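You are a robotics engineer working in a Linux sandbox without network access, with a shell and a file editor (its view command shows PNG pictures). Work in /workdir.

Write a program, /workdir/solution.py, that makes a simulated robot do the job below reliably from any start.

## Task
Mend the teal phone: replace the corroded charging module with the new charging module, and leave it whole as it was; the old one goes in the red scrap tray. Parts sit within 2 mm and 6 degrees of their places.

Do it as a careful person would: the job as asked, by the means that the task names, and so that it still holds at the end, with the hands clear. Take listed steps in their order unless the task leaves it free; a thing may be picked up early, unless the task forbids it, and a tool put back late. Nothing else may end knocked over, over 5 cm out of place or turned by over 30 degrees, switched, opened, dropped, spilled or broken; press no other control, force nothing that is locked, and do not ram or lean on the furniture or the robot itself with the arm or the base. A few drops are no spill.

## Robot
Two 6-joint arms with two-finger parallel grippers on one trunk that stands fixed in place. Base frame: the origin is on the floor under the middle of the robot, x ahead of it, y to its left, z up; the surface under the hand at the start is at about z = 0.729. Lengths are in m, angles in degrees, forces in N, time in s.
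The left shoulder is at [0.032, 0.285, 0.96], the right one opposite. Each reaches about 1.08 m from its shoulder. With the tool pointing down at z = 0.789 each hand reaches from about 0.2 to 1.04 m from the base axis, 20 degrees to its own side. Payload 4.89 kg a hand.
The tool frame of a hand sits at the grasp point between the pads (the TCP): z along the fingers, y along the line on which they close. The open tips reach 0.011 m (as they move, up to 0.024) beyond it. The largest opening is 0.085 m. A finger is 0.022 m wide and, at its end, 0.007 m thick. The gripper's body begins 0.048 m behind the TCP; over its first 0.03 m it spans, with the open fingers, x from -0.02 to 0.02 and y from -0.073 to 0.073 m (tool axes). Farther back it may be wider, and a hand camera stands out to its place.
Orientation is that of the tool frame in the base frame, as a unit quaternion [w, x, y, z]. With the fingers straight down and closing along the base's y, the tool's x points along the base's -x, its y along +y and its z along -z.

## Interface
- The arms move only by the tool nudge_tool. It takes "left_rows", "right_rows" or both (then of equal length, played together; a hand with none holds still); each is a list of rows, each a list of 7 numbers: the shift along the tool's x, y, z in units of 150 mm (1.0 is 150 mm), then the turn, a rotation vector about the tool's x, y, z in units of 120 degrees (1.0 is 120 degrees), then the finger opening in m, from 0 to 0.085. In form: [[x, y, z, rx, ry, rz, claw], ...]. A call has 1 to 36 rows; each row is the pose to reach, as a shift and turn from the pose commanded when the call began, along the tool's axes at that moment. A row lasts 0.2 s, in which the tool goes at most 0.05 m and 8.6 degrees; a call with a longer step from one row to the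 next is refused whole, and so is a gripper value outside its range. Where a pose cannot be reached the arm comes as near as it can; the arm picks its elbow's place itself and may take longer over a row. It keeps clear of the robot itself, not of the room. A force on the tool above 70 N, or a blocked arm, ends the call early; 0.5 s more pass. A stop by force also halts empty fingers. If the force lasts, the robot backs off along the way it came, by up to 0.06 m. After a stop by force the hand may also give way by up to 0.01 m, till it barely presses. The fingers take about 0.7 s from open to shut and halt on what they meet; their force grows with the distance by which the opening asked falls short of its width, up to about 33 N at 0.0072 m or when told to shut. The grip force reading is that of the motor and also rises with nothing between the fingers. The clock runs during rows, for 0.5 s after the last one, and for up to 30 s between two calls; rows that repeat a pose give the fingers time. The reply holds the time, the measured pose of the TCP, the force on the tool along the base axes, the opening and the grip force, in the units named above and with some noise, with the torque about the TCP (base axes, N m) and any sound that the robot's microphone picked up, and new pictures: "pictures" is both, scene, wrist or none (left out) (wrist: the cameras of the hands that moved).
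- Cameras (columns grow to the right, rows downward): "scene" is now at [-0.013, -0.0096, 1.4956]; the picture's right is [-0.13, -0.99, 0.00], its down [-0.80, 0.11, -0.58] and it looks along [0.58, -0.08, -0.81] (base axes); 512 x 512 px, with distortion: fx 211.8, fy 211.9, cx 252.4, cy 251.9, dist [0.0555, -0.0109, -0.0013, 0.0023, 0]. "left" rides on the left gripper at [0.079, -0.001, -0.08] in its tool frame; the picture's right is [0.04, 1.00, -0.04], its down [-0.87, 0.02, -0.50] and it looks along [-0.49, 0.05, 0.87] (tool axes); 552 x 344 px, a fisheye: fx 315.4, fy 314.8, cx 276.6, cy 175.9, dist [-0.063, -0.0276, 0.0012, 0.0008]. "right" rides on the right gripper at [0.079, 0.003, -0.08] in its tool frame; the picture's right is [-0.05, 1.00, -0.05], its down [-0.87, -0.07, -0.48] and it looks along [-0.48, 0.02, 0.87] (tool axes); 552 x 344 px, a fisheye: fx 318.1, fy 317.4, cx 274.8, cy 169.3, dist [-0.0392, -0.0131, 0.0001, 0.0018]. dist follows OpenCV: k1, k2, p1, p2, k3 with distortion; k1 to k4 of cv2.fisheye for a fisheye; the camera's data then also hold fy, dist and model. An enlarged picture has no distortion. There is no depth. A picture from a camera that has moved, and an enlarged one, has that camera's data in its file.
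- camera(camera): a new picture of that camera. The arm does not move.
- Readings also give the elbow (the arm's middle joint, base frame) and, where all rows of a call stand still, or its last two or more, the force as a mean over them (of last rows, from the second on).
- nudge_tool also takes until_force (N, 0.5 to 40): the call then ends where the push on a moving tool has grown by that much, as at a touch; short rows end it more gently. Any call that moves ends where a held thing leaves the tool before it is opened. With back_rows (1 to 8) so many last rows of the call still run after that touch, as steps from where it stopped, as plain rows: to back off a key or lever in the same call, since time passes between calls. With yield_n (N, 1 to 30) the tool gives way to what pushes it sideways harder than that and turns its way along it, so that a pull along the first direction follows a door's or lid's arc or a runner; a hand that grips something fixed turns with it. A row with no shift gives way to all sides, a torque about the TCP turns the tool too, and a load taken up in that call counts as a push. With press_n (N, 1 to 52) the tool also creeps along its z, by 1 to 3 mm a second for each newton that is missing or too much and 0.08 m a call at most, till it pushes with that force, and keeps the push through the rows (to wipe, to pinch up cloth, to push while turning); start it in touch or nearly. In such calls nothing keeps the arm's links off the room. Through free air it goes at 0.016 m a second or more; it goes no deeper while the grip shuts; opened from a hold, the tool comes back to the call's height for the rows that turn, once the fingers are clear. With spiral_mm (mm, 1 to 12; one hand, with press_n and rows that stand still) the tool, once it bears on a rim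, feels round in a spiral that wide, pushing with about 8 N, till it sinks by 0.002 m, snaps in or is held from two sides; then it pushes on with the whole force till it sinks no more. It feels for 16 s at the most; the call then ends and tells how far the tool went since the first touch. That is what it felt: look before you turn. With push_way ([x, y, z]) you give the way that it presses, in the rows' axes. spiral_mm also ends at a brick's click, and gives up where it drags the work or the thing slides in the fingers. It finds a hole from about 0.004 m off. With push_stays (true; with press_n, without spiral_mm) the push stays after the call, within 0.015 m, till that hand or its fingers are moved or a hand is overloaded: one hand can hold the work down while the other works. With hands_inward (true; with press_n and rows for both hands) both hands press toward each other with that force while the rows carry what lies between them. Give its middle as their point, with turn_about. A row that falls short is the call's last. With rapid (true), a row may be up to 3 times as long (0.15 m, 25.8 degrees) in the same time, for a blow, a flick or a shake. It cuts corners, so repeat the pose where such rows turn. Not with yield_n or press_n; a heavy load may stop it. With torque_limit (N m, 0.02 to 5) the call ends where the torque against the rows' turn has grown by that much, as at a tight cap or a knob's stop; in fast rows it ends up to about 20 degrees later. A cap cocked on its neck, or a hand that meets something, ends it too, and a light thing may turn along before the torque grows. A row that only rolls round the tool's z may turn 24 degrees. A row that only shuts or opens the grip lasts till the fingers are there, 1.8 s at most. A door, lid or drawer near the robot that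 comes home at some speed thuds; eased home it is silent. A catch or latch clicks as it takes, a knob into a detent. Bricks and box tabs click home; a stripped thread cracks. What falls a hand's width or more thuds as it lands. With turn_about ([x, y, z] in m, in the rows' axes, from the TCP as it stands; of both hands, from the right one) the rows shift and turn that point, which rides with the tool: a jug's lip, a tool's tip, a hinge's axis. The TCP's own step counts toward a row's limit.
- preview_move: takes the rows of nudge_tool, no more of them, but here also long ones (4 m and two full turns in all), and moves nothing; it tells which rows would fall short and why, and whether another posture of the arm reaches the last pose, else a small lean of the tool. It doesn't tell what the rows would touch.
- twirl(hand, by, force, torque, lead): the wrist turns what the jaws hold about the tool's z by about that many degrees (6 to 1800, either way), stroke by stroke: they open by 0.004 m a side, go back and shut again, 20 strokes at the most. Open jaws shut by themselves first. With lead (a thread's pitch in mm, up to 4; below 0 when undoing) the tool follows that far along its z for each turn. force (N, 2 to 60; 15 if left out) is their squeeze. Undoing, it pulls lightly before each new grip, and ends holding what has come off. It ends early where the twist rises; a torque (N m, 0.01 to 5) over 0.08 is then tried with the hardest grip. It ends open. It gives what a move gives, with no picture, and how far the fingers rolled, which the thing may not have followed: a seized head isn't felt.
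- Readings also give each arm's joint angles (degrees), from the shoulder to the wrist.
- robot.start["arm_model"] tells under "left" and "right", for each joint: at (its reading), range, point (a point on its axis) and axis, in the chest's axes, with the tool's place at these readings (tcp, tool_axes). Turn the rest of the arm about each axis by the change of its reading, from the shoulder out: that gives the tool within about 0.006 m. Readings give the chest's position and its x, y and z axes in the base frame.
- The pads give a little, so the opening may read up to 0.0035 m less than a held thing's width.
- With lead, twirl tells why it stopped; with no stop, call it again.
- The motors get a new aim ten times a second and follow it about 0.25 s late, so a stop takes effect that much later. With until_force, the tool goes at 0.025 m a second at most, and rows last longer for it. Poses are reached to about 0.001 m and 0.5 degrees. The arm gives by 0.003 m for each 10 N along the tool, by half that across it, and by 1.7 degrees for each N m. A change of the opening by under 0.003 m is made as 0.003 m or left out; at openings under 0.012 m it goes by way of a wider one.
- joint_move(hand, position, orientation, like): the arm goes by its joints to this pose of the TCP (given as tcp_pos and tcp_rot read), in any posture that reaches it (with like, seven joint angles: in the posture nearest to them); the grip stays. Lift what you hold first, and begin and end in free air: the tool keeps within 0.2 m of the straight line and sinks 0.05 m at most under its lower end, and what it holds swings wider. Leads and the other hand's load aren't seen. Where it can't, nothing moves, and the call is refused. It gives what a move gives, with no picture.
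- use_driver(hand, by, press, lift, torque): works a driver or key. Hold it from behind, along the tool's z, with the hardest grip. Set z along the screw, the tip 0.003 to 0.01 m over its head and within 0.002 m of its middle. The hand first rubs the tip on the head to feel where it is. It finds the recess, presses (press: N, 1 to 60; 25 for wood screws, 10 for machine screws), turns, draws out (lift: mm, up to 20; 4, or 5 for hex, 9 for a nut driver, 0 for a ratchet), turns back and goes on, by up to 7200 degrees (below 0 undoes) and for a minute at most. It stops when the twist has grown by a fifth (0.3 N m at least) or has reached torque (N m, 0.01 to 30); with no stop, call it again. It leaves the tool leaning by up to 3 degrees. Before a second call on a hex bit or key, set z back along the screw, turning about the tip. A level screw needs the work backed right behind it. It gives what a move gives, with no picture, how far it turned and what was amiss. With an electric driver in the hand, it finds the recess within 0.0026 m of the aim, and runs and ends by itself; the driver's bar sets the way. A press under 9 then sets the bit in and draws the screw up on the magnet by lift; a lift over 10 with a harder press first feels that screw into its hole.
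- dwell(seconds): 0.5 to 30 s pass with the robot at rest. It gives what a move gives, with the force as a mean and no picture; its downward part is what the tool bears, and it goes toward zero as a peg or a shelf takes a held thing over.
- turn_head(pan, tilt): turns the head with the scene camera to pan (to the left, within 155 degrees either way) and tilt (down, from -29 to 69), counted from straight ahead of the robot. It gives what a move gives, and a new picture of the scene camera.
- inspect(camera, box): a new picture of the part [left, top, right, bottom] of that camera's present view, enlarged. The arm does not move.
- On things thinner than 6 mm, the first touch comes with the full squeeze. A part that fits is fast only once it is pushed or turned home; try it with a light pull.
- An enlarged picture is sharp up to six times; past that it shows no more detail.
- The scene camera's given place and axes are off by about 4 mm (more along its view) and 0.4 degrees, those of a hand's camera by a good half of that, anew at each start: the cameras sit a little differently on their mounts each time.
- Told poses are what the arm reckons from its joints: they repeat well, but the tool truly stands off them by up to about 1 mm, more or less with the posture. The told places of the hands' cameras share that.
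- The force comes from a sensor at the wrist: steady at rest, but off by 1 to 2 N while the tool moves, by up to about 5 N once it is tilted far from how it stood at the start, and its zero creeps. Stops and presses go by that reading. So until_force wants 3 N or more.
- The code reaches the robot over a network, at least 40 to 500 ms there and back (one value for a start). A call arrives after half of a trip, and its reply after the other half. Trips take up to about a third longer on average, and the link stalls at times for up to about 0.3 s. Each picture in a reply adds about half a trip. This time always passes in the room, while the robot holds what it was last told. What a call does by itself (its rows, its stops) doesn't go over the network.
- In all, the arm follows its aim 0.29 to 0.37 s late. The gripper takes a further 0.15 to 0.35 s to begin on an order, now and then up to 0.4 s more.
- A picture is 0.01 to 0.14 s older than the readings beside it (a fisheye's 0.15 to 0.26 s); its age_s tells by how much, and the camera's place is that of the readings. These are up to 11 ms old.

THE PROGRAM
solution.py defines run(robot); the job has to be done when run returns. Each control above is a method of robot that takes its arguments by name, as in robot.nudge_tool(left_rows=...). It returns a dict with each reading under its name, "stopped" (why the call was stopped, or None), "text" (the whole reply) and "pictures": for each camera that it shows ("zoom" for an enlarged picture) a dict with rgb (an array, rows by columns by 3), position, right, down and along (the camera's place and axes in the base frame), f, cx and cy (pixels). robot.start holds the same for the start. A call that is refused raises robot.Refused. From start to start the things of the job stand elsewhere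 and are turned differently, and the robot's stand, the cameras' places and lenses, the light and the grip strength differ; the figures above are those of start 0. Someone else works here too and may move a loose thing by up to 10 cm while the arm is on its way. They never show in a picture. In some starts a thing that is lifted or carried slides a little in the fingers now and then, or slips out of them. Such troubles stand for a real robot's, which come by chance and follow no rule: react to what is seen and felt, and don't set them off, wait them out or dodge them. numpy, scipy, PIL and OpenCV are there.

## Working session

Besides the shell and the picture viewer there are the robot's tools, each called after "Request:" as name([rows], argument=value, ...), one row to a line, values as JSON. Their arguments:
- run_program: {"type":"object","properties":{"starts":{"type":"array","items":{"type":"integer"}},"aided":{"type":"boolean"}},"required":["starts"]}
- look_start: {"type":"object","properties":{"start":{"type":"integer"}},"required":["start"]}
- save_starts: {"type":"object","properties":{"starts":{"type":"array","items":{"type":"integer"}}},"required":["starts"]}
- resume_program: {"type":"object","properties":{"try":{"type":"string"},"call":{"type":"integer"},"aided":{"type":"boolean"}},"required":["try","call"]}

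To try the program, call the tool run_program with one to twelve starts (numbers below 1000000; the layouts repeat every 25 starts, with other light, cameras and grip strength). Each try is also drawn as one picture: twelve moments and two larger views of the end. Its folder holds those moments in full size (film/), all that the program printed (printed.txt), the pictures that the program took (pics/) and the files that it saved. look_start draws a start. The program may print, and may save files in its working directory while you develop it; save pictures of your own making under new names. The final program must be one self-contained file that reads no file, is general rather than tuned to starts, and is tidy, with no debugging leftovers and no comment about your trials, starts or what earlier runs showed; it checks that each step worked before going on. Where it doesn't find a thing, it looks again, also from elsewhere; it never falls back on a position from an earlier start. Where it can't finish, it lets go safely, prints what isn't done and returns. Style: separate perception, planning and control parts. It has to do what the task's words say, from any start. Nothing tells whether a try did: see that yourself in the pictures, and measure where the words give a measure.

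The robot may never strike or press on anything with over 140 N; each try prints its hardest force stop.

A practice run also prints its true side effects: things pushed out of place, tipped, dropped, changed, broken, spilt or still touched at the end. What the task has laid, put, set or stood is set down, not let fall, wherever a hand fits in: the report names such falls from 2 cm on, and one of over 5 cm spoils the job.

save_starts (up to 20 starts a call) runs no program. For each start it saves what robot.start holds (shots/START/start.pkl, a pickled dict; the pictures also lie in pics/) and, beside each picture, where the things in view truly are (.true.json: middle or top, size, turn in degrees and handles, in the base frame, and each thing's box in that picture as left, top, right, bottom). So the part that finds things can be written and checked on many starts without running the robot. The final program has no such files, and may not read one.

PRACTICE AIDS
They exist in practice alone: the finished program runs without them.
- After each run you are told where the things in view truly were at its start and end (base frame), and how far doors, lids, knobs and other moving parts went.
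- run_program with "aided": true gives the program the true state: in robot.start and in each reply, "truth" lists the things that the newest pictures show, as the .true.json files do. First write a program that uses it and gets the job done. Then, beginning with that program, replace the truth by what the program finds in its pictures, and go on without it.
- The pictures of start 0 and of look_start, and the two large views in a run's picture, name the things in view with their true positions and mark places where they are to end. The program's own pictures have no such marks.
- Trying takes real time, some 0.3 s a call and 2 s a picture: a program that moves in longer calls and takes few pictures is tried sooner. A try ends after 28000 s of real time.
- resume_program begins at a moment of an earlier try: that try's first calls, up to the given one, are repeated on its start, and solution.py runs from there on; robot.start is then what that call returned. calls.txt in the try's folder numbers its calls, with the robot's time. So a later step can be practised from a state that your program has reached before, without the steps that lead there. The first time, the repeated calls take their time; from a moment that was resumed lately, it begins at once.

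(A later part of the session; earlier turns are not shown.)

```bash
cd /workdir && tail -n 22 src/1_model.py; head -n 95 src/2_perception.py; cat src/3_planning.py
```

```text
MAX_OPENING = 0.085
FINGER_WIDTH = 0.022


def finger_reach(opening):
    """How far the fingertips stand beyond the grasp point; the linkage pushes them out as it shuts."""
    return np.interp(opening / MM, [0, 8, 15, 25, 35, 45, 55, 65, 75, 85],
                     [24.0, 24.3, 24.3, 23.9, 23.2, 21.8, 20.1, 17.7, 14.6, 11.0]) * MM


def finger_boxes(opening):
    """Boxes round the pads, links and body of a gripper, in the hand's frame."""
    side, tip = opening / 2 / MM, -finger_reach(opening) / MM
    boxes = [((-38, -45, 48), (38, 45, 150))]
    for x, near, far, low, high in ((12, side - 1, side + 9, tip - 1, tip + 40),
                                    (15, side + 5, side + 24, tip + 14, tip + 60),
                                    (21, side + 5, 75, tip + 36, 90)):
        boxes += [((-x, near, low), (x, far, high)), ((-x, -far, low), (x, -near, high))]
    return np.array(boxes) * MM


# ======================================================================================================
# Perception
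# ======================================================================================================

def told_pose(picture):
    """A camera's pose as the robot tells it: x right, y down, z along the view."""
    matrix = pose(picture["position"])
    axes = np.column_stack([picture["right"], picture["down"], picture["along"]])
    matrix[:3, :3] = Rotation.from_matrix(axes).as_matrix()
    return matrix


def chroma(rgb):
    logs = np.log(np.asarray(rgb, float) + 12)
    return logs[..., [0, 2]] - logs[..., [1]]


class Camera:
    """Takes enlarged pictures of chosen places. It rides on the given hand, or else stands still."""

    def __init__(self, robot, name, picture, hand=None):
        self.robot, self.name, self.lens, self.hand = robot, name, picture, hand
        self.mount = inv(hand.pose) @ told_pose(picture) if hand else told_pose(picture)
        self.correction = np.eye(4)
        self.balance = np.ones(3)

    def pixels(self, points):
        """Where points lie in the camera's own, distorted picture."""
        local = apply(inv(self.hand.pose @ self.mount if self.hand else self.mount), points)
        flat = local[:, :2] / np.maximum(local[:, 2:], 1e-3)
        radius = np.linalg.norm(flat, axis=1, keepdims=True) + 1e-9
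        k = self.lens.get("dist", (0, 0))
        if self.lens.get("model") == "fisheye":
            angle = np.arctan(radius)
            flat = flat * angle * (1 + k[0] * angle ** 2 + k[1] * angle ** 4) / radius
        else:
            flat = flat * (1 + k[0] * np.minimum(radius, 1.3) ** 2 + k[1] * np.minimum(radius, 1.3) ** 4)
        return flat * self.lens["f"] + (self.lens["cx"], self.lens["cy"])

    def look(self, points):
        size = np.array(self.lens["rgb"].shape[1::-1])
        pixels = self.pixels(points)
        low = np.clip(np.floor(pixels.min(0)), 0, size - 24)
        high = np.clip(np.ceil(pixels.max(0)), low + 24, size)
        reply = ask(self.robot, "inspect", camera=self.name, box=[int(v) for v in (*low, *high)])
        return View(reply["pictures"]["zoom"], self)


class View:
    """An enlarged picture, free of distortion, with the camera's place."""

    def __init__(self, picture, camera):
        self.camera = camera
        self.told = told_pose(picture)
        self.focal, self.centre = picture["f"], np.array([picture["cx"], picture["cy"]])
        self.rgb = cv2.GaussianBlur(np.asarray(picture["rgb"], np.float32), (0, 0), 0.8)
        self.light = np.percentile(self.rgb.mean(2), 80)
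        self.fingers = (camera.hand.pose, finger_boxes(camera.hand.width)) if camera.hand else None

    @property
    def pose(self):
        return self.told @ self.camera.correction

    @property
    def eye(self):
        return self.pose[:3, 3]

    def project(self, points, correction=None):
        local = apply(inv(self.pose if correction is None else self.told @ correction), points)
        return local[..., :2] / np.maximum(local[..., 2:], 1e-3) * self.focal + self.centre

    def pixel_size(self, point):
        return apply(inv(self.pose), point)[2] / self.focal

    def slide(self, points, z):
        """The points at height z that look the same as the given ones."""
        return self.eye + (points - self.eye) * (z - self.eye[2]) / (points[..., 2:] - self.eye[2])

    def shows(self, points):
        """Which points lie in the picture and clear of the fingers."""
        pixels = self.project(points)
        seen = ((pixels > 3) & (pixels < np.array(self.rgb.shape[1::-1]) - 4)).all(-1)
        if self.fingers:
            to_hand = inv(self.fingers[0])
            seen &= ~blocked(apply(to_hand, points), apply(to_hand, self.eye), self.fingers[1])
        return seen

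    def colours(self, points):
        """The colours seen at a two-dimensional array of points."""
        pixels = self.project(points).astype(np.float32)
        seen = cv2.remap(self.rgb, pixels[..., 0], pixels[..., 1], cv2.INTER_LINEAR, borderMode=cv2.BORDER_REPLICATE)
        return seen * self.camera.balance

    def plan(self, centre, half, step):
        """A level grid of points (rows along x, columns along y) and the colours seen on it."""
# ======================================================================================================
# Planning
# ======================================================================================================

class Arm:
    """Where an arm can put its hand."""

    SPAN = 0.80                 # from shoulder to wrist, with the elbow still a little bent
    WRIST_LENGTH = 0.10         # in the plane of the arm, square to the hand
    WRIST_OFFSET = 0.133        # inward from that plane
    HAND_LENGTH = 0.242
    WRIST_RANGE = 160           # degrees either way

    def __init__(self, shoulder):
        self.shoulder = shoulder

    def own(self, place):
        """A pose that is given for the right arm, mirrored if this is the left."""
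        mirror = np.diag([1, -np.sign(self.shoulder[1]), 1, 1])
        return mirror @ place @ mirror

    def stretch(self, points):
        return np.linalg.norm(points[..., :2] - self.shoulder[:2], axis=-1)

    def strain(self, phone, tray):
        """How far the job makes the arm stretch; over the tray the hand may lean much more than in the phone."""
        return max(self.stretch(phone[:3, 3]), self.stretch(tray[:3, 3]) - 0.09)

    def heading(self, point):
        """The way that the arm points when its hand is over a point."""
        x, y, _ = point - self.shoulder
        outward = np.arcsin(min(self.WRIST_OFFSET / np.hypot(x, y), 1)) * np.sign(self.shoulder[1])
        return np.degrees(np.arctan2(y, x) + outward)

    def wrist_turn(self, hand):
        """How far from the middle of its range the wrist stands at a pose of the hand."""
        return wrap(yaw_of(hand) - self.heading(hand[:3, 3]))

    def turned_to(self, hand):
        """A pose of the hand, or its like with the fingers swapped if the wrist does not turn so far."""
        return hand if abs(self.wrist_turn(hand)) < self.WRIST_RANGE else hand @ pose(yaw=180)

    def reaches(self, hand):
        top = hand @ pose((0, 0, self.HAND_LENGTH))
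        (back, out), (upright, up) = (inv(pose(self.shoulder, self.heading(top[:3, 3]))) @ top)[::2, 2:]
        wrist = (out, up) - np.array([upright, -back]) * self.WRIST_LENGTH / np.hypot(upright, back)
        return np.linalg.norm(wrist) < self.SPAN

    def leant(self, hand, z):
        """A pose of the hand, tipped back over an edge at height z under it till the arm reaches."""
        edge = pose((*hand[:2, 3], z), self.heading(hand[:3, 3])) @ pose((-0.025, 0, 0))
        poses = [edge @ pose(pitch=-lean) @ inv(edge) @ hand for lean in range(0, 37, 2)]
        return next(filter(self.reaches, poses), poses[-1])


class Bench:
    """What is known about the work place, and the hand poses that follow from it."""

    def __init__(self, phone, scale, arm):
        self.phone, self.scale, self.unit, self.arm = phone, scale, scale * MM, arm
        self.shapes = {part: Shape(part.blocks, scale) for part in OTHER_SIDE}
        self.fitted = {*STACK, OLD_MODULE}
        self.places = {part: self.seat(part) for part in self.fitted}
        self.misses = Counter()         # failed grasps on each part where it now lies
        self.tray = self.mat_points = self.mat_room = None

    def level(self, height):
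        """The z of a nominal height in the phone's frame."""
        return self.phone[2, 3] + height * self.unit

    def seat(self, part):
        return self.phone @ pose(np.array([part.seat[0], 0, part.seat[1]]) * self.unit)

    def note(self, part, place):
        self.places.pop(OTHER_SIDE[part], None)
        self.places[part] = self.seat(part) if part in self.fitted and self.lies_in_seat(part, place) else place

    def move_phone(self, move):
        self.places = {part: move @ place if self.over_phone(place) else place for part, place in self.places.items()}
        self.phone = move @ self.phone

    def lies_in_seat(self, part, place, proud=PROUD + 1.0):
        """Whether both ends of a part are over its seat, and no higher than given (mm)."""
        x, y = self.shapes[part].half
        ends = np.array([[x, 0, 0], [-x, 0, 0], [0, y, 0], [0, -y, 0]])
        off = (apply(inv(self.seat(part)) @ place, ends) - ends) / MM
        return np.abs(off[:, :2]).max() < 1.3 and off[:, 2].mean() < proud and off[:, 2].max() < proud + 0.8

    def over_phone(self, place):
        return outside(place[:3, 3], self.phone, np.multiply(PHONE_HALF, self.unit)) < 0

    def others(self, part):
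        """The phone and all parts but one, each as a pose and a half size."""
        return [(self.seat(COVER), np.multiply(PHONE_HALF, self.unit)),
                *((place, self.shapes[other].half) for other, place in self.places.items()
                  if other not in (part, OTHER_SIDE[part]))]

    def leant(self, hold, *places):
        """A hold with the least lean at which the arm reaches it at some places, or else at the first; or None."""
        for lean in sorted(range(-24, 25, 2), key=abs):
            if all(self.arm.reaches(self.grasp(replace(hold, lean=lean), place)) for place in places):
                return replace(hold, lean=lean)
        return self.leant(hold, places[0]) if places[1:] else None

    def reachable(self, holds, *places):
        """Those of some holds that the arm reaches, the nearly upright ones first."""
        return sorted(filter(None, (self.leant(hold, *places) for hold in holds)), key=lambda h: max(abs(h.lean), 4))

    def holds(self, part, place):
        """The ways to take a part at a place, first those in which the fingers close level."""
        holds = self.reachable(part.holds, place, self.seat(part) if part in UNDERSIDES else place)
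        if not self.lies_in_seat(part, place):
            holds += self.reachable(part.spare_holds, place)
        return sorted(holds or part.holds, key=lambda hold: max(abs((place @ pose(yaw=hold.yaw))[2, 1]), 0.15))

    def touch(self, part, *presses):
        """The hand's pose and opening at which its fingertips meet a fitted part in one of some ways."""
        top = raised(self.seat(part), part.middle * self.unit)
        press = (self.reachable(presses, top) or presses)[0]
        return self.grasp(press, top), self.width(press)

    def brace(self, arm):
        """The pose at which an arm's closed fingers bear on its side of the holder, lying back out of the way."""
        side = np.sign(arm.shoulder[1])
        plate = at_height(self.phone, self.level(HOLDER_PLATE.top))
        return self.grasp(Hold(0, 0, (35, 50 * side), yaw=90 * side, lean=-55), plate)

    def hold(self, part, place):
        """How to take a part at a place: anew after each miss."""
        holds = self.holds(part, place)
        return holds[self.misses[part] % len(holds)]

    def hemmed_in(self, part):
        """Whether a part outside the phone has been missed in every hold."""
        place = self.places[part]
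        return self.misses[part] >= len(self.holds(part, place)) and not self.over_phone(place)

    def hold_spots(self, part):
        place = self.places[part]
        return [place @ pose(np.array([*at, 0]) * self.unit) for at in {hold.at for hold in part.relay}]

    def ways_out(self, part, spots):
        """Level poses at some spots with x pointing into the open, best first; by choice across a spot's own x."""
        things = [*self.others(part), (self.phone, np.multiply(HOLDER_PLATE.half, self.unit))]
        if self.tray is not None:
            things.append((self.tray, np.multiply(TRAY_HALF, MM)))

        def merit(way):
            end = apply(way, (3 * RAKE_STROKE, 0, 0))
            room = min(0.04, *(outside(end, *thing) for thing in things))
            return room + 0.025 * abs(way[:3, 0] @ spots[0][:3, 1]) - max(self.arm.stretch(end), UPRIGHT_REACH)

        ways = [levelled(spot) @ pose(yaw=turn) for spot in spots for turn in (90, -90, 0, 180)]
        return sorted(ways, key=merit, reverse=True)

    def raking(self, part, spots, attempt):
        """The way to rake a part by one of some spots, and with how many strokes; few in the tray, which slides."""
        if not any(map(self.within_tray, spots)):
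            return self.ways_out(part, spots)[attempt % 3], 3
        spot = min(spots, key=lambda spot: apart(spot, self.tray))
        x, y = self.tray[:2, 3] - spot[:2, 3]
        return pose(spot[:3, 3], np.degrees(np.arctan2(y, x))), int(attempt < TRAY_RAKES)

    def width(self, hold):
        return hold.width * self.unit

    def grasp(self, hold, place):
        """The hand's pose for a hold on a part at a place; what leaning fingertips have below its top is centred."""
        slope, depth = np.radians(hold.lean), hold.depth * self.unit
        below = min(FINGER_WIDTH, depth / max(abs(np.tan(slope)), 1e-9))
        side = np.sign(hold.lean) / 2
        tips = place @ pose(np.array([*hold.at, -hold.depth]) * self.unit, hold.yaw)
        corner = tips @ pose((-side * below, 0, 0), pitch=-hold.lean)
        return corner @ pose((side * FINGER_WIDTH, 0, finger_reach(self.width(hold))))

    def takeover(self, underside, place, given):
        """How to take a part from a hand that has the given hold on its underside: hold, hand pose and part pose."""
        hold = OTHER_SIDE[underside].relay[1 - underside.relay.index(given)]
        hold = replace(hold, depth=hold.depth + 3, play=14)
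        place = place @ pose((0, 0, -self.shapes[underside].height), roll=180)
        grasp = self.grasp(hold, place)
        return hold, grasp if -110 < yaw_of(self.arm.own(grasp)) < 70 else grasp @ pose(yaw=180), place

    def hover(self, hold, place, height):
        """An upright hand pose over the grasp, no lower than clears everything on the bench."""
        above = raised(levelled(self.grasp(hold, place)), height)
        return at_height(above, max(above[2, 3], self.travel_level))

    @property
    def travel_level(self):
        return self.level(COVER.seat[1] + 8) + finger_reach(0)

    def carry_level(self, part):
        """The z at which a carried part's top goes: low, but with its underside above the open phone."""
        return self.level(SPEAKER.seat[1] + 5) + self.shapes[part].height

    def resting_levels(self, part):
        """The heights at which the top of a loose part may lie."""
        return [self.level(height) + self.shapes[part].height
                for height in (MAT_LEVEL, BOARD_LEVEL + 4, HOLDER_PLATE.top, OLD_MODULE.seat[1])]

    def within_reach(self, place):
        """Whether the hand gets to a place and has room there; the leaflet stands behind the phone."""
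        return self.arm.stretch(place[:3, 3]) < LEANING_REACH and place[0, 3] < self.phone[0, 3] + 0.14

    def room_beside(self, place, radius):
        return np.linalg.norm(self.mat_points[:, :2] - place[:2, 3], axis=1) - radius

    def keep_off(self, place):
        """Note that something lies on the mat at a place."""
        self.mat_room = np.minimum(self.mat_room, self.room_beside(place, 0.04))

    def parking(self, part, yaw, arm):
        """A place on the bare mat for an arm to lay a part, near the phone and clear of the other parts."""
        points = self.mat_points
        needed = self.shapes[part].radius + 0.025
        room = np.min([self.mat_room] + [self.room_beside(place, self.shapes[other].radius + 0.005)
                                         for other, place in self.places.items() if other != part], axis=0)
        stretches = np.array([self.arm.stretch(points), arm.stretch(points)])
        cost = np.linalg.norm(points[:, :2] - self.phone[:2, 3], axis=1) + 0.2 * stretches.mean(0)
        usable = (room > needed) & (points[:, 0] < self.phone[0, 3])
        usable &= (stretches.min(0) > 0.35) & (stretches.max(0) < UPRIGHT_REACH - 0.05)
        if not usable.any():
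            raise Setback(f"no free place on the mat for the {part.name}")
        x, y, _ = points[usable][cost[usable].argmin()]
        return pose((x, y, self.level(MAT_LEVEL) + self.shapes[part].height), yaw_of(self.phone) + yaw)

    def scrap_place(self, grip):
        """Where the old module goes in the tray, with the fingers opening along the tray's length.

        A hand that has to lean turns its camera outward instead, where it stays high and looks down into the tray.
        """
        middle = np.r_[self.tray[:2, 3], self.level(BOARD_LEVEL + TRAY_FLOOR) + self.shapes[OLD_MODULE].height]
        yaw = wrap(2 * (yaw_of(self.tray) + 90)) / 2
        if self.arm.stretch(middle) > UPRIGHT_REACH:
            yaw = self.arm.heading(middle) + 145
        return self.arm.leant(pose(middle, yaw + yaw_of(grip)) @ inv(grip), middle[2]) @ grip

    def at_tray_height(self, place):
        return self.level(MAT_LEVEL + TRAY_FLOOR + 2) < place[2, 3] < self.level(BOARD_LEVEL + TRAY_HEIGHT)

    def within_tray(self, place):
        return self.tray is not None and outside(place[:3, 3], self.tray, np.multiply(TRAY_HALF, MM)) < -0.003


UPRIGHT_REACH = 0.90        # from the shoulder, seen from above
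LEANING_REACH = 1.08
RAKE_STROKE = 0.012
TRAY_RAKES = 3

# Hand poses in the phone's frame that show the holder's screws from several sides.
SURVEY_STATIONS = (pose((0, 0.025, 0.105), yaw=85), pose((0, -0.025, 0.105), yaw=-85),
                   pose((-0.055, 0, 0.060)), pose((0.100, 0, 0.065)))

# Poses of the right hand; those of the left are their mirror images.
REST = pose((0.44, -0.31, 1.20))                            # clear of the other arm and of the head camera's view
STANDBY = pose((0.58, -0.30, 1.00))                         # while the other hand gets ready to take a part
OFFER = pose((0.50, -0.02, 0.99), yaw=45, pitch=-70)        # holding the part out to it


def interpolate(start, goal, pace):
    """Poses along a straight move, none farther from the last than a row allows."""
    change = untwist(inv(start) @ goal)
    count = int(np.ceil(max(np.linalg.norm(change[:3]) / pace, np.degrees(np.linalg.norm(change[3:])) / 8, 1) - 1e-6))
    return [start @ twist(change * (i + 1) / count) for i in range(count)]
```

```bash
cd /workdir && cat src/4_control.py src/5_scout.py
```

```text
# ======================================================================================================
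# Control
# ======================================================================================================

class Hand:
    """One arm and its gripper. Poses are of the grasp point: x away from the hand camera, z up the fingers."""

    TOOL_AXES = np.diag([-1.0, 1.0, -1.0, 1.0])
    TOUCH = 3.5                 # N
    SIDE_GIVE = 0.15 * MM       # per newton
    BACK_OFF = pose((0, 0, 0.07))

    def __init__(self, robot, side):
        self.robot, self.side = robot, side
        self.sounds = ""
        self.loaded = self.swung = False
        self._read(robot.start)
        self.aim = self.pose
        self.opening = min(self.width, MAX_OPENING)
        self.arm = Arm(np.add(robot.start["chest position"], robot.start["arm_model"][side]["point"][0]))

    def _read(self, reply):
        w, x, y, z = reply[f"{self.side}_tcp_rot"]
        tool = twist(np.r_[reply[f"{self.side}_tcp_pos"], Rotation.from_quat([x, y, z, w]).as_rotvec()])
        self.pose = tool @ self.TOOL_AXES
        self.width = reply[f"{self.side}_gripper_width"]
        self.force = np.array(reply[f"{self.side}_wrist_force"])
        self.sounds += " ".join(line for line in reply["text"].splitlines() if line.startswith("heard"))

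    def _play(self, poses, **options):
        """Send poses as rows; returns why the arm stopped early, or None."""
        for first in range(0, len(poses), 36):
            batch, start = poses[first:first + 36], self.aim
            changes = [untwist(self.TOOL_AXES @ inv(start) @ goal @ self.TOOL_AXES) for goal in batch]
            rows = [np.r_[change[:3] / 0.15, np.degrees(change[3:]) / 120, self.opening].tolist() for change in changes]
            reply = ask(self.robot, "nudge_tool", **{f"{self.side}_rows": rows}, **options)
            self._read(reply)
            self.aim = self.pose if "as far as the arm can" in reply["text"] else batch[-1]
            if reply["stopped"]:
                self.aim = self.pose
                if "row's line" in reply["stopped"]:
                    way = batch[-1][:3, 3] - start[:3, 3]
                    self.aim = shifted(start, way * ((self.pose - start)[:3, 3] @ way) / (way @ way + 1e-12))
                return reply["stopped"]
        return None

    def move(self, *goals, pace=0.03, settle=1, retries=3):
        poses = []
        for start, goal in zip((self.aim, *goals), goals):
            poses += interpolate(start, goal, pace)
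        stopped = self._play(poses + poses[-1:] * settle)
        if stopped and "left the tool" in stopped and retries and not self.loaded:
            # Empty fingers that spring back from a touch feel to the robot like a lost load.
            for goal in goals:
                self.move(goal, pace=pace, settle=settle, retries=retries - 1)
        elif stopped:
            raise Setback(stopped)

    def feel(self, goal, pace=1.0 * MM):
        """Creep toward a pose; returns whether something was touched: that is, felt twice in one place."""
        last = None
        while stopped := self._play(interpolate(self.aim, goal, pace) + [goal], until_force=self.TOUCH):
            if "as was asked" not in stopped:
                raise Setback(stopped)
            if self.loaded and not self.squeezes:
                raise Setback("the part has left the fingers")
            if last is not None and np.linalg.norm((self.pose - last)[:3, 3]) < 0.7 * MM:
                return True
            last = self.pose
        return False

    def short_of(self, goal):
        return (inv(goal) @ self.pose)[2, 3]

    def find_floor(self, goal):
        """Feel down into a narrow gap whose floor lies at about a pose, trying to either side if its rim is met."""
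        for aside in (0.0, 0.9 * MM, -0.9 * MM, 0.0):
            self.move(goal @ pose((aside, 0, max(self.short_of(goal), 3 * MM) + MM)), pace=2 * MM)
            self.feel(goal @ pose((aside, 0, -2 * MM)), pace=1.5 * MM)
            if self.short_of(goal) < 0.55 * MM:
                return

    def drag(self, goal):
        """From a touch, slide toward a pose with the fingertips bearing lightly on what is under them."""
        stopped = self._play(interpolate(self.aim, goal, 1.5 * MM), press_n=4, until_force=12)
        self.aim = self.pose
        if stopped and "as was asked" not in stopped:
            raise Setback(stopped)

    def bear_down(self, force):
        """From a touch, push straight down and keep the push till the hand is next moved."""
        down = -(self.aim @ self.TOOL_AXES)[2, :3]
        self._play([self.aim] * 10, press_n=force, push_way=down.tolist(), push_stays=True)
        self.aim = self.pose

    def travel(self, goal, level, opening=None, pace=0.03):
        """Rise to a level, cross over with the wrist turning the way that is open to it, and go to the goal."""
        level = max(level, min(self.aim[2, 3], goal[2, 3]))
        start, end = (at_height(place, max(level, place[2, 3])) for place in (self.aim, goal))
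        if opening is not None:
            if self.aim[2, 3] < level - 2 * MM:
                self.move(start, settle=0)
            self.opening = min(opening, MAX_OPENING)
        way = [start, end, goal]
        turn = self.arm.wrist_turn(end) - self.arm.wrist_turn(start)
        if abs(turn) > 120:
            first, second = start @ pose(yaw=turn / 2), end @ pose(yaw=-turn / 2)
            way.insert(1, first @ twist(untwist(inv(first) @ second) / 2))
        self.move(*way, pace=pace, settle=1 if abs(self.opening - self.width) < 0.01 else 4)
        # Rows count from the robot's own aim, which stops leave uncertain; in free air the pose shows it.
        drift = untwist(inv(self.aim) @ self.pose)
        slight = np.linalg.norm(drift[:3]) < 4 * MM and np.linalg.norm(drift[3:]) < np.radians(3)
        self.aim = self.aim @ twist(0.4 * drift) if slight else self.pose

    def swing_toward(self, goal, opening=None):
        """Go upright to a place short of a strongly tilted pose, and swing the fingers toward it there."""
        short = goal @ self.BACK_OFF
        self.travel(levelled(short), short[2, 3], opening)
        self.swung = True
        self.move(short)

    def point_down(self):
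        if self.swung:
            back = self.aim @ self.BACK_OFF
            self.move(back, levelled(back), pace=0.02)
            self.swung = False

    def withdraw(self, to=REST):
        self.point_down()
        self.travel(self.arm.own(to), 0.86)

    def set_fingers(self, opening):
        self.opening = float(np.clip(opening, 0, MAX_OPENING))
        self.move(self.aim, settle=2)

    @property
    def squeezes(self):
        return self.width > self.opening + 1.5 * MM

    def holds(self, width):
        return self.squeezes and abs(self.width - width) < 2 * MM

    def close_on(self, width, squeeze):
        self.set_fingers(width - 2 * MM)    # fingers that shut hard at once ride up on whatever they stand on
        self.set_fingers(width - squeeze)
        self.loaded = self.holds(width)
        return self.loaded

    def open_to(self, opening):
        self.loaded = False
        self.set_fingers(opening)

    def press(self, most):
        """Push straight down ever harder, from a touch, till something snaps or the force is reached."""
        start, rest = self.aim, self.force
        for _ in range(14):
            push = self.force - rest
            if "snap" in self.sounds or push[2] > most:
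                break
            self.move(shifted(self.aim, (*push[:2] * self.SIDE_GIVE, -2.0 * MM)), pace=2.0 * MM)
        self.move(raised(start, 2 * MM), pace=3 * MM)


# ======================================================================================================
# Looking round: perception for which the head or the hand has to move
# ======================================================================================================

WORK_AREA = np.array([0.70, 0.0, 0.757])        # middle of the hands' reach, at about the holder's height
FOUND = 0.72                                    # score at which a close look counts


class Scout:
    def __init__(self, robot, hands):
        self.robot, self.hand = robot, hands[0]
        self.wrists = {hand: Camera(robot, hand.side, robot.start["pictures"][hand.side], hand) for hand in hands}
        self.scene = Camera(robot, "scene", robot.start["pictures"]["scene"])
        self.bench = None
        self.landmarks = []                     # stations, each with where the screws show from it in the phone's frame
        self.first_view = None                  # of the bench, before any part was moved
        self.vain_hunts = 0                     # each makes the next look come from another side

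    @property
    def wrist(self):
        return self.wrists[self.hand]

    def face(self, point):
        x, y, z = point - self.scene.mount[:3, 3]
        reply = ask(self.robot, "turn_head", pan=float(np.degrees(np.arctan2(y, x))),
                    tilt=float(min(np.degrees(np.arctan2(-z, np.hypot(x, y))), 65)))
        self.scene.mount = told_pose(reply["pictures"]["scene"])

    # ---- the phone

    def find_phone(self):
        shapes = [Shape(CLOSED_PHONE, scale) for scale in USUAL_SCALE * np.array([0.94, 1.0, 1.06])]
        self.hand.withdraw()
        for aside in (0.0, 0.25, -0.25):
            centre = WORK_AREA + (0, aside, 0)
            self.face(centre)
            view = self.scene.look(square(centre, 0.31))
            sighting = best(search(view, shape, centre, 0.25) for shape in shapes)
            if sighting.score > 0.2:
                balance_white(view, sighting.pose)
                return view, sighting.pose
        raise Setback("the phone is not to be seen")

    def glance(self):
        """Where the head camera sees the phone and the tray."""
        self.bench = Bench(self.find_phone()[1], USUAL_SCALE, self.hand.arm)
        self.look_over_bench()
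        return self.bench.phone, self.bench.tray

    def look_at_holder(self, phone, station):
        self.hand.travel(self.hand.arm.leant(phone @ station, phone[2, 3]), phone[2, 3] + 0.06, opening=0.012)
        return self.wrist.look(apply(phone, SCREWS * (1.3, 2.4, 0) * MM))

    def measure_phone(self, phone):
        """Look at the holder's screws from several sides, which also shows how the hand camera truly sits."""
        views, scale = [], USUAL_SCALE
        self.wrist.correction = np.eye(4)
        for station in 2 * SURVEY_STATIONS:
            view = self.look_at_holder(phone, station)
            if not views:
                shape = Shape(CLOSED_PHONE, scale)
                phone = best(search(view, shape, view.slide(phone[:3, 3], phone[2, 3] + lift), 0.04,
                                    yaw_of(phone) + np.arange(-8, 9)) for lift in np.arange(-0.03, 0.031, 0.006)).pose
                balance_white(view, phone)
            views.append(view)
            marks = screw_marks(views, phone, scale)
            if len(marks) >= 3:
                phone, scale, self.wrist.correction, miss = survey_holder(marks, phone)
                if len(views) >= len(SURVEY_STATIONS) and len(marks) >= 9 and miss < 0.3:
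                    return phone, scale, views
        raise Setback("the holder's screws were not seen clearly")

    def touch_off(self, phone, scale):
        """Touch the cover to tie the camera's heights to the fingertips."""
        top, opening = Bench(phone, scale, self.hand.arm).touch(COVER, Hold(20, 0), Hold(20, 0, (-50, 0)))
        self.hand.travel(raised(top, 0.012), top[2, 3] + 0.02, opening)
        if not self.hand.feel(raised(top, -0.014)):
            raise Setback("the cover was not felt where it was seen")
        error = self.hand.pose[2, 3] - top[2, 3]
        self.hand.move(raised(top, error + 0.012))
        self.wrist.correction = shifted(self.wrist.correction, self.wrist.mount[2, :3] * error)
        return raised(phone, error)

    def survey(self):
        self.scene.correction = np.eye(4)
        view, seen = self.find_phone()
        phone, scale, views = self.measure_phone(seen)
        self.bench = Bench(self.touch_off(phone, scale), scale, self.hand.arm)
        self.scene.correction = pose((phone[:3, 3] - view.slide(seen[:3, 3], phone[2, 3])) @ view.told[:3, :3])
        screws = apply(self.bench.phone, SCREWS * self.bench.unit)
        shown = [apply(inv(self.bench.phone), screws_near(view, screws)[1]) for view in views]
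        self.landmarks = sorted(zip(2 * SURVEY_STATIONS, shown), key=lambda landmark: -len(landmark[1]))
        return self.bench

    def follow_phone(self):
        """See whether the holder has slid, as it may under a pull, and move the phone's frame along."""
        bench = self.bench
        for station, screws in self.landmarks:
            before, after = screws_near(self.look_at_holder(bench.phone, station), apply(bench.phone, screws))
            if len(before) < 2:
                continue
            for move in (np.eye(4), level_move(before, after)):
                if np.linalg.norm(apply(move, before) - after, axis=1).max() < 0.6 * MM:
                    return bench.move_phone(move)
        raise Setback("the holder is no longer where it stood")

    # ---- the mat and the tray

    def bench_centre(self, level, aside=0.0):
        return at_height(shifted(self.bench.phone, (-0.1, aside - 0.08, 0)), self.bench.level(level))[:3, 3]

    def look_over_bench(self):
        """Find the bare mat and the scrap tray with the head camera, turning the head if need be."""
        bench = self.bench
        self.hand.withdraw()
        for aside in (0.0, -0.25, 0.25):
            centre = self.bench_centre(MAT_LEVEL, aside)
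            if aside:
                self.face(centre)
            view = self.scene.look(square(centre, 0.33))
            if not aside:
                bench.mat_points, bench.mat_room = find_free_mat(view, centre, 0.36)
            self.first_view = self.first_view or view
            tray = find_tray(view, self.bench_centre(BOARD_LEVEL + TRAY_HEIGHT / 2, aside), 0.42)
            if tray.score > 0.5:
                bench.tray = tray.pose
                return
        raise Setback("the scrap tray is not to be seen")

    def tray_below(self, near):
        """Look for the tray round a place with the hand camera; returns whether it is there."""
        centre = np.r_[near[:2, 3], self.bench.level(BOARD_LEVEL + TRAY_HEIGHT / 2)]
        tray = find_tray(self.wrist.look(square(centre, 0.09)), centre, 0.16)
        self.bench.tray = tray.pose if tray.score > 0.3 else None
        return self.bench.tray is not None

    def lies_in_tray(self, part):
        bench, place = self.bench, self.bench.places[part]
        if not bench.at_tray_height(place):
            return False
        self.hand.travel(self.viewpoint(part, place, 0.085), bench.travel_level, MAX_OPENING)
        return self.tray_below(place) and bench.within_tray(place)

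    # ---- the parts

    def viewpoint(self, part, place, height, back=0.0):
        arm, turn = self.hand.arm, (0, 45, -45)[self.vain_hunts % 3]
        hover = self.bench.hover(self.bench.hold(part, place), place, height) @ pose(yaw=turn)
        return arm.leant(arm.turned_to(hover) @ pose((-back, 0, 0)), place[2, 3])

    def look_closely(self, part, place, margin):
        bench = self.bench
        opening = bench.width(bench.hold(part, place)) + 0.016
        self.hand.travel(self.viewpoint(part, place, 0.025), bench.travel_level, opening)
        return self.wrist.look(apply(place, bench.shapes[part].surround(margin)))

    def accept(self, sighting):
        """The pose of a sighting that is good enough, or None; the tray's walls hide some of what lies in it."""
        return sighting.pose if sighting.score > FOUND - 0.15 * self.bench.within_tray(sighting.pose) else None

    def confirm(self, part, place):
        """The exact pose of a part that lies within a few millimetres of a place, or None."""
        view = self.look_closely(part, place, 0.008)
        sighting = fit([view], self.bench.shapes[part], place, (3, 3, 1, 1.5, 1.5, 4),
                       sunk=self.bench.lies_in_seat(part, place) or self.bench.within_tray(place))
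        return self.accept(sighting)

    def seek(self, part, near, half):
        """The pose of a part that lies in any way within a square round a place, or None."""
        bench, shape = self.bench, self.bench.shapes[part]
        if not bench.within_reach(near):
            return None
        near = pose(near[:3, 3], yaw_of(bench.phone))
        self.hand.travel(self.viewpoint(part, near, 0.11, back=0.04), bench.travel_level, MAX_OPENING)
        wide = self.wrist.look(square(near[:3, 3], shape.radius / 2 + 0.08))
        rough = recognise(wide, shape, near[:3, 3], half, bench.resting_levels(part))
        if rough.score < 0.3 or not bench.within_reach(rough.pose):
            return None
        close = self.look_closely(part, rough.pose, 0.015)
        place = fit_leaning([wide, close], shape, rough.pose, sunk=bench.lies_in_seat(part, rough.pose)).pose
        sighting = best(fit([close], shape, place, (2, 2, 1.5, 3, 3, 3), sunk)
                        for sunk in {False, bench.over_phone(place) or bench.within_tray(place)})
        if part in UNDERSIDES.values() and bench.over_phone(place) and part.blocks[0].colour == "black":
            return None                     # the clamps and the phone's frame pass for a plain black underside
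        return self.accept(sighting)

    def newcomer(self, part):
        """Where the head camera sees something of a part's colour that was not there at first, or None."""
        self.hand.withdraw()
        view = self.scene.look(square(self.bench_centre(MAT_LEVEL), 0.33))
        place = find_newcomer(self.first_view, view, part.blocks[0].colour, self.bench_centre(BOARD_LEVEL + 8), 0.33,
                              self.bench.others(part))
        return place if place is not None and self.bench.within_reach(place) else None

    def lookalikes(self, part):
        """The places at which the head camera sees something like a part."""
        shape, doubtful = self.bench.shapes[part], []
        for y, x in product((-0.11, 0.11, -0.33, 0.33), (0.0, -0.23)):
            self.hand.withdraw()
            centre = np.r_[self.bench.phone[:2, 3] + (x, y), self.bench.level(BOARD_LEVEL) + shape.height]
            sighting = search(self.scene.look(square(centre, 0.125 + shape.radius / 2)), shape, centre, 0.125)
            if sighting.score > 0.45:
                yield sighting.pose
            else:
                doubtful.append(sighting)
        for sighting in sorted(doubtful, key=lambda s: -s.score)[:3]:
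            yield sighting.pose

    def hunt(self, part, last):
        """The side of a lost part that is up, and its pose."""
        if last is not None and (found := self.seek(part, last, 0.08)) is not None:
            return part, found
        underside, stray = UNDERSIDES[part], self.newcomer(part)
        rounds = [(part, [stray], 0.04), (underside, [stray], 0.04), (part, self.lookalikes(part), 0.08)]
        if stray is None or self.vain_hunts % 2:
            rounds.append((underside, [last], 0.08))
        for side, places, half in rounds:
            for near in places:
                if near is not None and (found := self.seek(side, near, half)) is not None:
                    return side, found
        self.vain_hunts += 1
        raise Setback(f"the {part.name} is not to be seen") if stray is None else Stray(part, stray)

    def locate(self, part):
        """Find a part and note its place; returns the side of it that is up."""
        bench = self.bench
        side = UNDERSIDES[part] if UNDERSIDES[part] in bench.places else part
        last = bench.places.get(side)
        found = None if last is None else self.confirm(side, last)
        if found is None:
            side, found = self.hunt(part, last)
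        if part == STRIP and abs(yaw_of(inv(last) @ found)) > 90:
            found = found @ pose(yaw=180)       # its ends look alike: keep it the way round that it was
        bench.note(side, found if tilt_of(found) > 2 else levelled(found))
        self.vain_hunts = 0
        return side

    def in_fingers(self, part, grip):
        """How a held part sits in the hand's frame, given how it last did, or None."""
        shape, hand = self.bench.shapes[part], self.hand
        view = self.wrist.look(apply(hand.pose @ grip, shape.surround(0.012)))
        freedom = (np.array([(3, 0.7, 2), (1, 4, 1.5)]) @ np.abs(grip[:3, :3])).ravel()
        sighting = fit([view], shape, hand.pose @ grip, freedom)
        if sighting.score < 0.85:
            tips = pose((0, 0, -finger_reach(hand.width)))
            slides = [tips @ pose((x * MM, 0, 0), pitch=pitch) @ inv(tips)
                      for x in range(-9, 10, 3) for pitch in (0, -8, 8, -18, 18)]
            sighting = best([sighting] + [fit([view], shape, hand.pose @ slide @ grip, freedom) for slide in slides])
        return inv(hand.pose) @ sighting.pose if sighting.score > FOUND - 0.1 else None
```

```bash
cd /workdir && cat src/6_job.py; cat build.sh
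```

```text
# ======================================================================================================
# The job
# ======================================================================================================

ATTEMPTS = 12
SQUEEZE = 5.0 * MM          # how far the opening asked falls short of a held part's width
HARD_SQUEEZE = 8.0 * MM


class Repair:
    def __init__(self, robot):
        self.hand, self.helper = Hand(robot, "right"), Hand(robot, "left")
        self.scout = Scout(robot, (self.hand, self.helper))
        self.bench = None
        self.held = self.hold = None        # the part in the fingers, and how it was taken
        self.grip = None                    # its pose in the hand's frame
        self.stubborn = False               # whether a gentle pull has been tried on the part that is to come out
        self.rakes = 0                      # since a part was last picked up; each goes another way

    # ---- handling parts

    def grasp(self, part, squeeze):
        """Close the fingers on the sides of a part."""
        bench, hand, place = self.bench, self.hand, self.bench.places[part]
        hold = bench.hold(part, place)
        width, grasp = bench.width(hold), hand.arm.turned_to(bench.grasp(hold, place))
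        bench.misses[part] += 1
        if not hand.arm.reaches(grasp):
            raise Setback(f"the {part.name} is out of reach")
        above = grasp @ pose((0, 0, (hold.depth + 3) * MM))
        hand.travel(at_height(above, max(above[2, 3], bench.travel_level)), bench.travel_level, width + hold.play * MM)
        if not hand.feel(above, pace=4 * MM):
            if hold.tight:
                hand.find_floor(grasp)
            else:
                hand.feel(grasp, pace=1.5 * MM)
        if hand.short_of(grasp) > 0.55 * hold.depth * MM:
            raise Setback(f"the fingers do not get down beside the {part.name}")
        if not hand.close_on(width, squeeze):
            raise Setback(f"the fingers did not close on the {part.name}")
        self.held, self.hold, self.grip = part, hold, inv(hand.pose) @ place

    def pull(self, part, stroke, squeeze):
        """Draw a part straight up out of its snap fit."""
        bench, hand = self.bench, self.hand
        hand.sounds, unloaded, loose = "", hand.force[2], False
        try:
            self.grasp(part, squeeze)
            if not self.stubborn:
                self.stubborn = True
                bench.misses[part] -= 1     # so that a firm pull comes with the same hold
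            hand.move(raised(hand.aim, stroke), pace=3 * MM)
            loose = hand.holds(bench.width(self.hold)) and unloaded - hand.force[2] < 7
        finally:
            if loose or "pop" in hand.sounds:
                bench.fitted.remove(part)
        if part in bench.fitted:
            hand.feel(raised(hand.aim, -stroke), pace=3 * MM)
            raise Setback(f"the {part.name} did not come free")

    @contextmanager
    def holder_braced(self):
        """Keep the holder down with the other hand for a while."""
        helper, spot = self.helper, self.bench.brace(self.helper.arm)
        above = raised(spot, 0.02)
        away = above @ pose((0, 0, 0.10))
        try:
            helper.swing_toward(away, opening=0)
            if helper.feel(above, pace=5 * MM) or not helper.feel(raised(spot, -8 * MM), pace=2 * MM):
                raise Setback("the other hand did not meet the holder")
            helper.bear_down(18)
            yield
        finally:
            helper.move(raised(helper.aim, 0.02), away, pace=0.01)
            helper.withdraw()

    def pick(self, part):
        """Take a part up; a fitted one gently at first. A firm pull near the holder's end would tip that."""
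        if part not in self.bench.fitted:
            self.grasp(part, SQUEEZE)
            self.hand.move(raised(self.hand.aim, 0.008), pace=3 * MM, settle=0)
        elif not self.stubborn:
            self.pull(part, 0.016, SQUEEZE)
        else:
            with self.holder_braced() if part.seat[0] < -40 else nullcontext():
                self.pull(part, 0.022, HARD_SQUEEZE)
        self.bench.misses[part], self.rakes, self.stubborn = 0, 0, False

    def check_grip(self):
        """See how the held part now sits between the fingers."""
        if not self.hand.holds(self.bench.width(self.hold)):
            raise Setback(f"the {self.held.name} has left the fingers")
        grip = self.scout.in_fingers(self.held, self.grip)
        if grip is None:
            raise Setback(f"the {self.held.name} has shifted in the fingers")
        self.grip = grip

    def carry(self, target):
        """Bring the held part over a place, level and just high enough."""
        level = self.bench.carry_level(self.held)
        start, goal = (at_height(place, level) @ inv(self.grip)
                       for place in (levelled(self.hand.aim @ self.grip), target))
        if tilt_of(inv(self.hand.aim) @ start) > 3:
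            self.hand.move(at_height(self.hand.aim, start[2, 3]), start, pace=0.012, settle=0)
        self.hand.travel(goal, goal[2, 3], pace=0.022)

    def lower(self, target):
        """Lower the held part till it rests; returns how far above the place that is."""
        hand, goal = self.hand, target @ inv(self.grip)
        hand.move(at_height(goal, hand.aim[2, 3]), pace=0.012, settle=0)
        if not hand.feel(raised(goal, 4 * MM), pace=3.5 * MM) and not hand.feel(raised(goal, -12 * MM)):
            raise Setback(f"the {self.held.name} found no rest")
        return hand.pose[2, 3] - goal[2, 3]

    def release(self):
        bench, part, hand = self.bench, self.held, self.hand
        bench.note(part, bench.seat(part) if part in bench.fitted else hand.pose @ self.grip)
        self.held = None
        hand.open_to(bench.width(self.hold) + min(self.hold.play, 6) * MM)
        hand.move(at_height(hand.aim, max(bench.travel_level, hand.aim[2, 3] + 0.012)), pace=0.012, settle=0)

    def park(self, checked=True):
        """Lay the held part on the bare mat, as near to the phone's way round as a quarter turn of the wrist allows."""
        yaw = yaw_of(self.grip) - np.clip(yaw_of(self.grip), -90, 90)
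        spot = self.bench.parking(self.held, yaw, self.hand.arm)
        self.carry(spot)
        if checked:
            self.check_grip()
        if self.lower(spot) > 3 * MM and checked:
            self.bench.keep_off(spot)
            raise Setback("something lies on the mat where the part was to go")
        self.release()

    def hand_over(self):
        """Pass the part that is held by its underside to the other hand, which takes it by its face."""
        bench, giver, taker = self.bench, self.hand, self.helper
        offer = giver.arm.own(OFFER)
        hold, grasp, place = bench.takeover(self.held, offer @ self.grip, self.hold)
        giver.withdraw(STANDBY)
        taker.swing_toward(grasp, bench.width(hold) + hold.play * MM)
        giver.swing_toward(offer)
        giver.move(offer)
        taker.move(grasp @ pose((0, 0, 0.02)))
        if taker.feel(grasp, pace=2 * MM) or not taker.close_on(bench.width(hold), SQUEEZE):
            raise Setback(f"the other hand did not get hold of the {self.held.name}")
        opening = bench.width(self.hold) + hold.play * MM
        self.hand, self.held, self.hold, self.grip = taker, OTHER_SIDE[self.held], hold, inv(taker.pose) @ place
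        giver.open_to(opening)

    def turn_over(self, underside):
        """Lay a part that lies on its face on the mat, face up."""
        giver, taker = self.hand, self.helper
        self.pick(underside)
        try:
            self.hand_over()
        finally:
            with suppress(Setback):
                if self.hand is giver:
                    taker.open_to(taker.width + 0.012)
            giver.withdraw()
            with suppress(Setback):
                if self.hand is taker:
                    self.let_go()
            self.hand = giver
            taker.withdraw()

    def rake(self, part, spots):
        """Draw a part into the open by one of some spots on it; one that stands on edge is laid flat by that."""
        bench, hand = self.bench, self.hand
        way, strokes = bench.raking(part, spots, self.rakes)
        self.rakes += 1
        start = at_height(way @ pose((-3 * MM, 0, 0)), bench.travel_level + 0.02)
        start = hand.arm.leant(start @ pose(yaw=180 * (abs(hand.arm.wrist_turn(start)) > 90)), bench.travel_level)
        hand.travel(start, start[2, 3], opening=0)
        for _ in range(strokes):
            if hand.feel(at_height(hand.aim, bench.level(MAT_LEVEL - 4) + finger_reach(0)), pace=2 * MM):
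                hand.drag(shifted(hand.aim, way[:3, 0] * RAKE_STROKE))
        hand.move(at_height(hand.aim, start[2, 3]), pace=0.012)

    def bring_to_hand(self, part):
        """Locate a part, raking it out if it cannot be taken as it lies; returns the side of it that is up."""
        try:
            side = self.scout.locate(part)
            if not self.bench.hemmed_in(side):
                return side
            self.bench.misses[side] = 0
            self.rake(side, self.bench.hold_spots(side))
        except Stray as stray:
            self.rake(part, [stray.place])
        return self.scout.locate(part)

    def find(self, part):
        """Where a part lies, after turning it over if it has fallen on its face."""
        if self.bring_to_hand(part) != part:
            self.turn_over(UNDERSIDES[part])
            if self.scout.locate(part) != part:
                raise Setback(f"the {part.name} still lies on its face")
        return self.bench.places[part]

    def let_go(self):
        """After a setback: lay down what is still held, or note where it was lost, and lift the hand clear."""
        hand = self.hand
        hand.point_down()
        if self.held and hand.squeezes:
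            try:
                hand.move(hand.pose)
                if self.held not in self.bench.fitted:
                    self.park(checked=False)
            except Setback:
                if self.held and hand.squeezes:
                    hand.feel(at_height(hand.aim, self.bench.level(MAT_LEVEL)), pace=2 * MM)
        if self.held:
            self.release()
        elif not self.bench or hand.aim[2, 3] < self.bench.travel_level - MM:
            touches = hand.width > hand.opening + 0.7 * MM
            hand.open_to(hand.width + 5 * MM if touches else hand.opening)
            hand.move(raised(hand.pose, 0.02), pace=0.012)

    def feel_top(self, home):
        """How far above its fitted height the fingertips meet a part."""
        self.hand.feel(raised(home, -4 * MM))
        return self.hand.pose[2, 3] - home[2, 3]

    def press_home(self, part):
        """Press a part that lies in its seat till it snaps; returns whether it is felt to have gone down."""
        bench, hand = self.bench, self.hand
        home, opening = bench.touch(part, Hold(0, 0))
        hand.travel(raised(home, 6 * MM), bench.travel_level, opening)
        hand.sounds = ""
        proud = self.feel_top(home)
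        if proud < (PROUD + 1.5) * MM:
            hand.press(most=48)
            proud = self.feel_top(home)
        hand.move(at_height(home, bench.travel_level), settle=0)
        if "snap" in hand.sounds or abs(proud) < 0.5 * MM:
            bench.fitted.add(part)
            bench.places[part] = bench.seat(part)
        return part in bench.fitted and abs(proud) < PROUD * MM

    # ---- the steps

    def choose_hand(self):
        self.helper.withdraw()
        phone, tray = self.scout.glance()
        self.hand, self.helper = sorted((self.hand, self.helper), key=lambda hand: hand.arm.strain(phone, tray))
        self.scout.hand = self.hand

    def survey(self):
        self.bench = self.scout.survey()

    def take_out(self, part):
        self.scout.follow_phone()
        self.find(part)
        self.pick(part)
        self.park()

    def lay_in_tray(self):
        bench = self.bench
        for _ in range(3):
            expected = bench.tray
            self.carry(bench.scrap_place(self.grip))
            if not self.scout.tray_below(expected):
                raise Setback("the scrap tray is no longer where it stood")
            if apart(bench.tray, expected) < 0.012:
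                break
        self.check_grip()
        if self.lower(bench.scrap_place(self.grip)) > 6 * MM:
            bench.tray = None
            raise Setback(f"the {self.held.name} does not get down into the tray")
        self.release()

    def scrap(self, part):
        """Lay a part in the scrap tray, unless it is seen to lie there."""
        bench, scout = self.bench, self.scout
        if part in bench.fitted:
            scout.follow_phone()
        side = self.bring_to_hand(part)
        if not scout.lies_in_tray(side):
            if bench.tray is None:
                scout.look_over_bench()
                side = scout.locate(part)
            self.pick(side)
            self.lay_in_tray()
            side = scout.locate(part)
            if not scout.lies_in_tray(side):
                raise Setback(f"the {part.name} is not in the tray")
        if tilt_of(bench.places[side]) > 15 and self.rakes < TRAY_RAKES:
            self.rake(side, [bench.places[side]])
            raise Setback(f"the {part.name} leant on the tray's rim")

    def put_in(self, part):
        """Lay a part in its seat and press it home; a hold that will not do in the phone is changed on the mat."""
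        bench = self.bench
        self.scout.follow_phone()
        if not bench.lies_in_seat(part, self.find(part)):
            self.pick(part)
            reached = self.hand.arm.reaches(bench.grasp(self.hold, bench.seat(part)))
            if self.hold not in part.holds or abs(yaw_of(self.grip)) > 135 or not reached:
                self.park()
                self.find(part)
                self.pick(part)
            self.carry(bench.seat(part))
            self.check_grip()
            if abs(tilt_of(self.grip) - abs(self.hold.lean)) > 6:
                raise Setback(f"the {part.name} has tipped in the fingers")
            if self.lower(raised(bench.seat(part), PROUD * MM)) > 2.5 * MM:
                raise Setback(f"the {part.name} does not get down into its seat")
            self.release()
            if not bench.lies_in_seat(part, self.find(part)):
                raise Setback(f"the {part.name} does not lie in its seat")
        if not self.press_home(part):
            self.find(part)
            self.pick(part)
            raise Setback(f"the {part.name} did not snap home")

    def steps(self):
        """Each step in words, with the method that does it and its arguments."""
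        return [("find the phone and the scrap tray", self.choose_hand),
                ("measure the phone", self.survey),
                ("find the bare mat", self.scout.look_over_bench),
                *[(f"take out the {part.name}", self.take_out, part) for part in STACK[::-1]],
                ("put the corroded module in the scrap tray", self.scrap, OLD_MODULE),
                *[(f"fit the {part.name}", self.put_in, part) for part in (NEW_MODULE, *STACK)],
                ("see that the corroded module lies in the scrap tray", self.scrap, OLD_MODULE)]

    def persist(self, step, *arguments):
        """Do a step, starting it afresh after each setback."""
        for attempts_left in reversed(range(ATTEMPTS)):
            try:
                return step(*arguments)
            except Setback as setback:
                if not attempts_left:
                    raise
                print(f"Trying again: {setback}")
            with suppress(Setback):
                self.let_go()


def run(robot):
    repair = Repair(robot)
    remaining = repair.steps()
    while remaining:
        _, step, *arguments = remaining[0]
        try:
            repair.persist(step, *arguments)
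        except Setback as setback:
            # Once the corroded module is out, the phone can be built up first; the last step comes back to it.
            if step != repair.scrap or OLD_MODULE in repair.bench.fitted or len(remaining) == 1:
                print(f"Stopped: {setback}. Not done: {'; '.join(name for name, *_ in remaining)}.")
                break
        remaining.pop(0)
    else:
        print("The phone is mended and the corroded module lies in the scrap tray.")
    with suppress(Setback):
        repair.let_go()
        repair.hand.withdraw()
#!/bin/bash
# build.sh [dev [drop chance]]
cd /workdir; cat src/[1-6]_*.py > solution.py; cp solution.py dev/final.py
[ "$1" = dev ] && cat dev/hooks.py >> solution.py
[ -n "$2" ] && printf '\n_DROPS = %s\n' $2 >> solution.py
python3 -c "import solution" 
```

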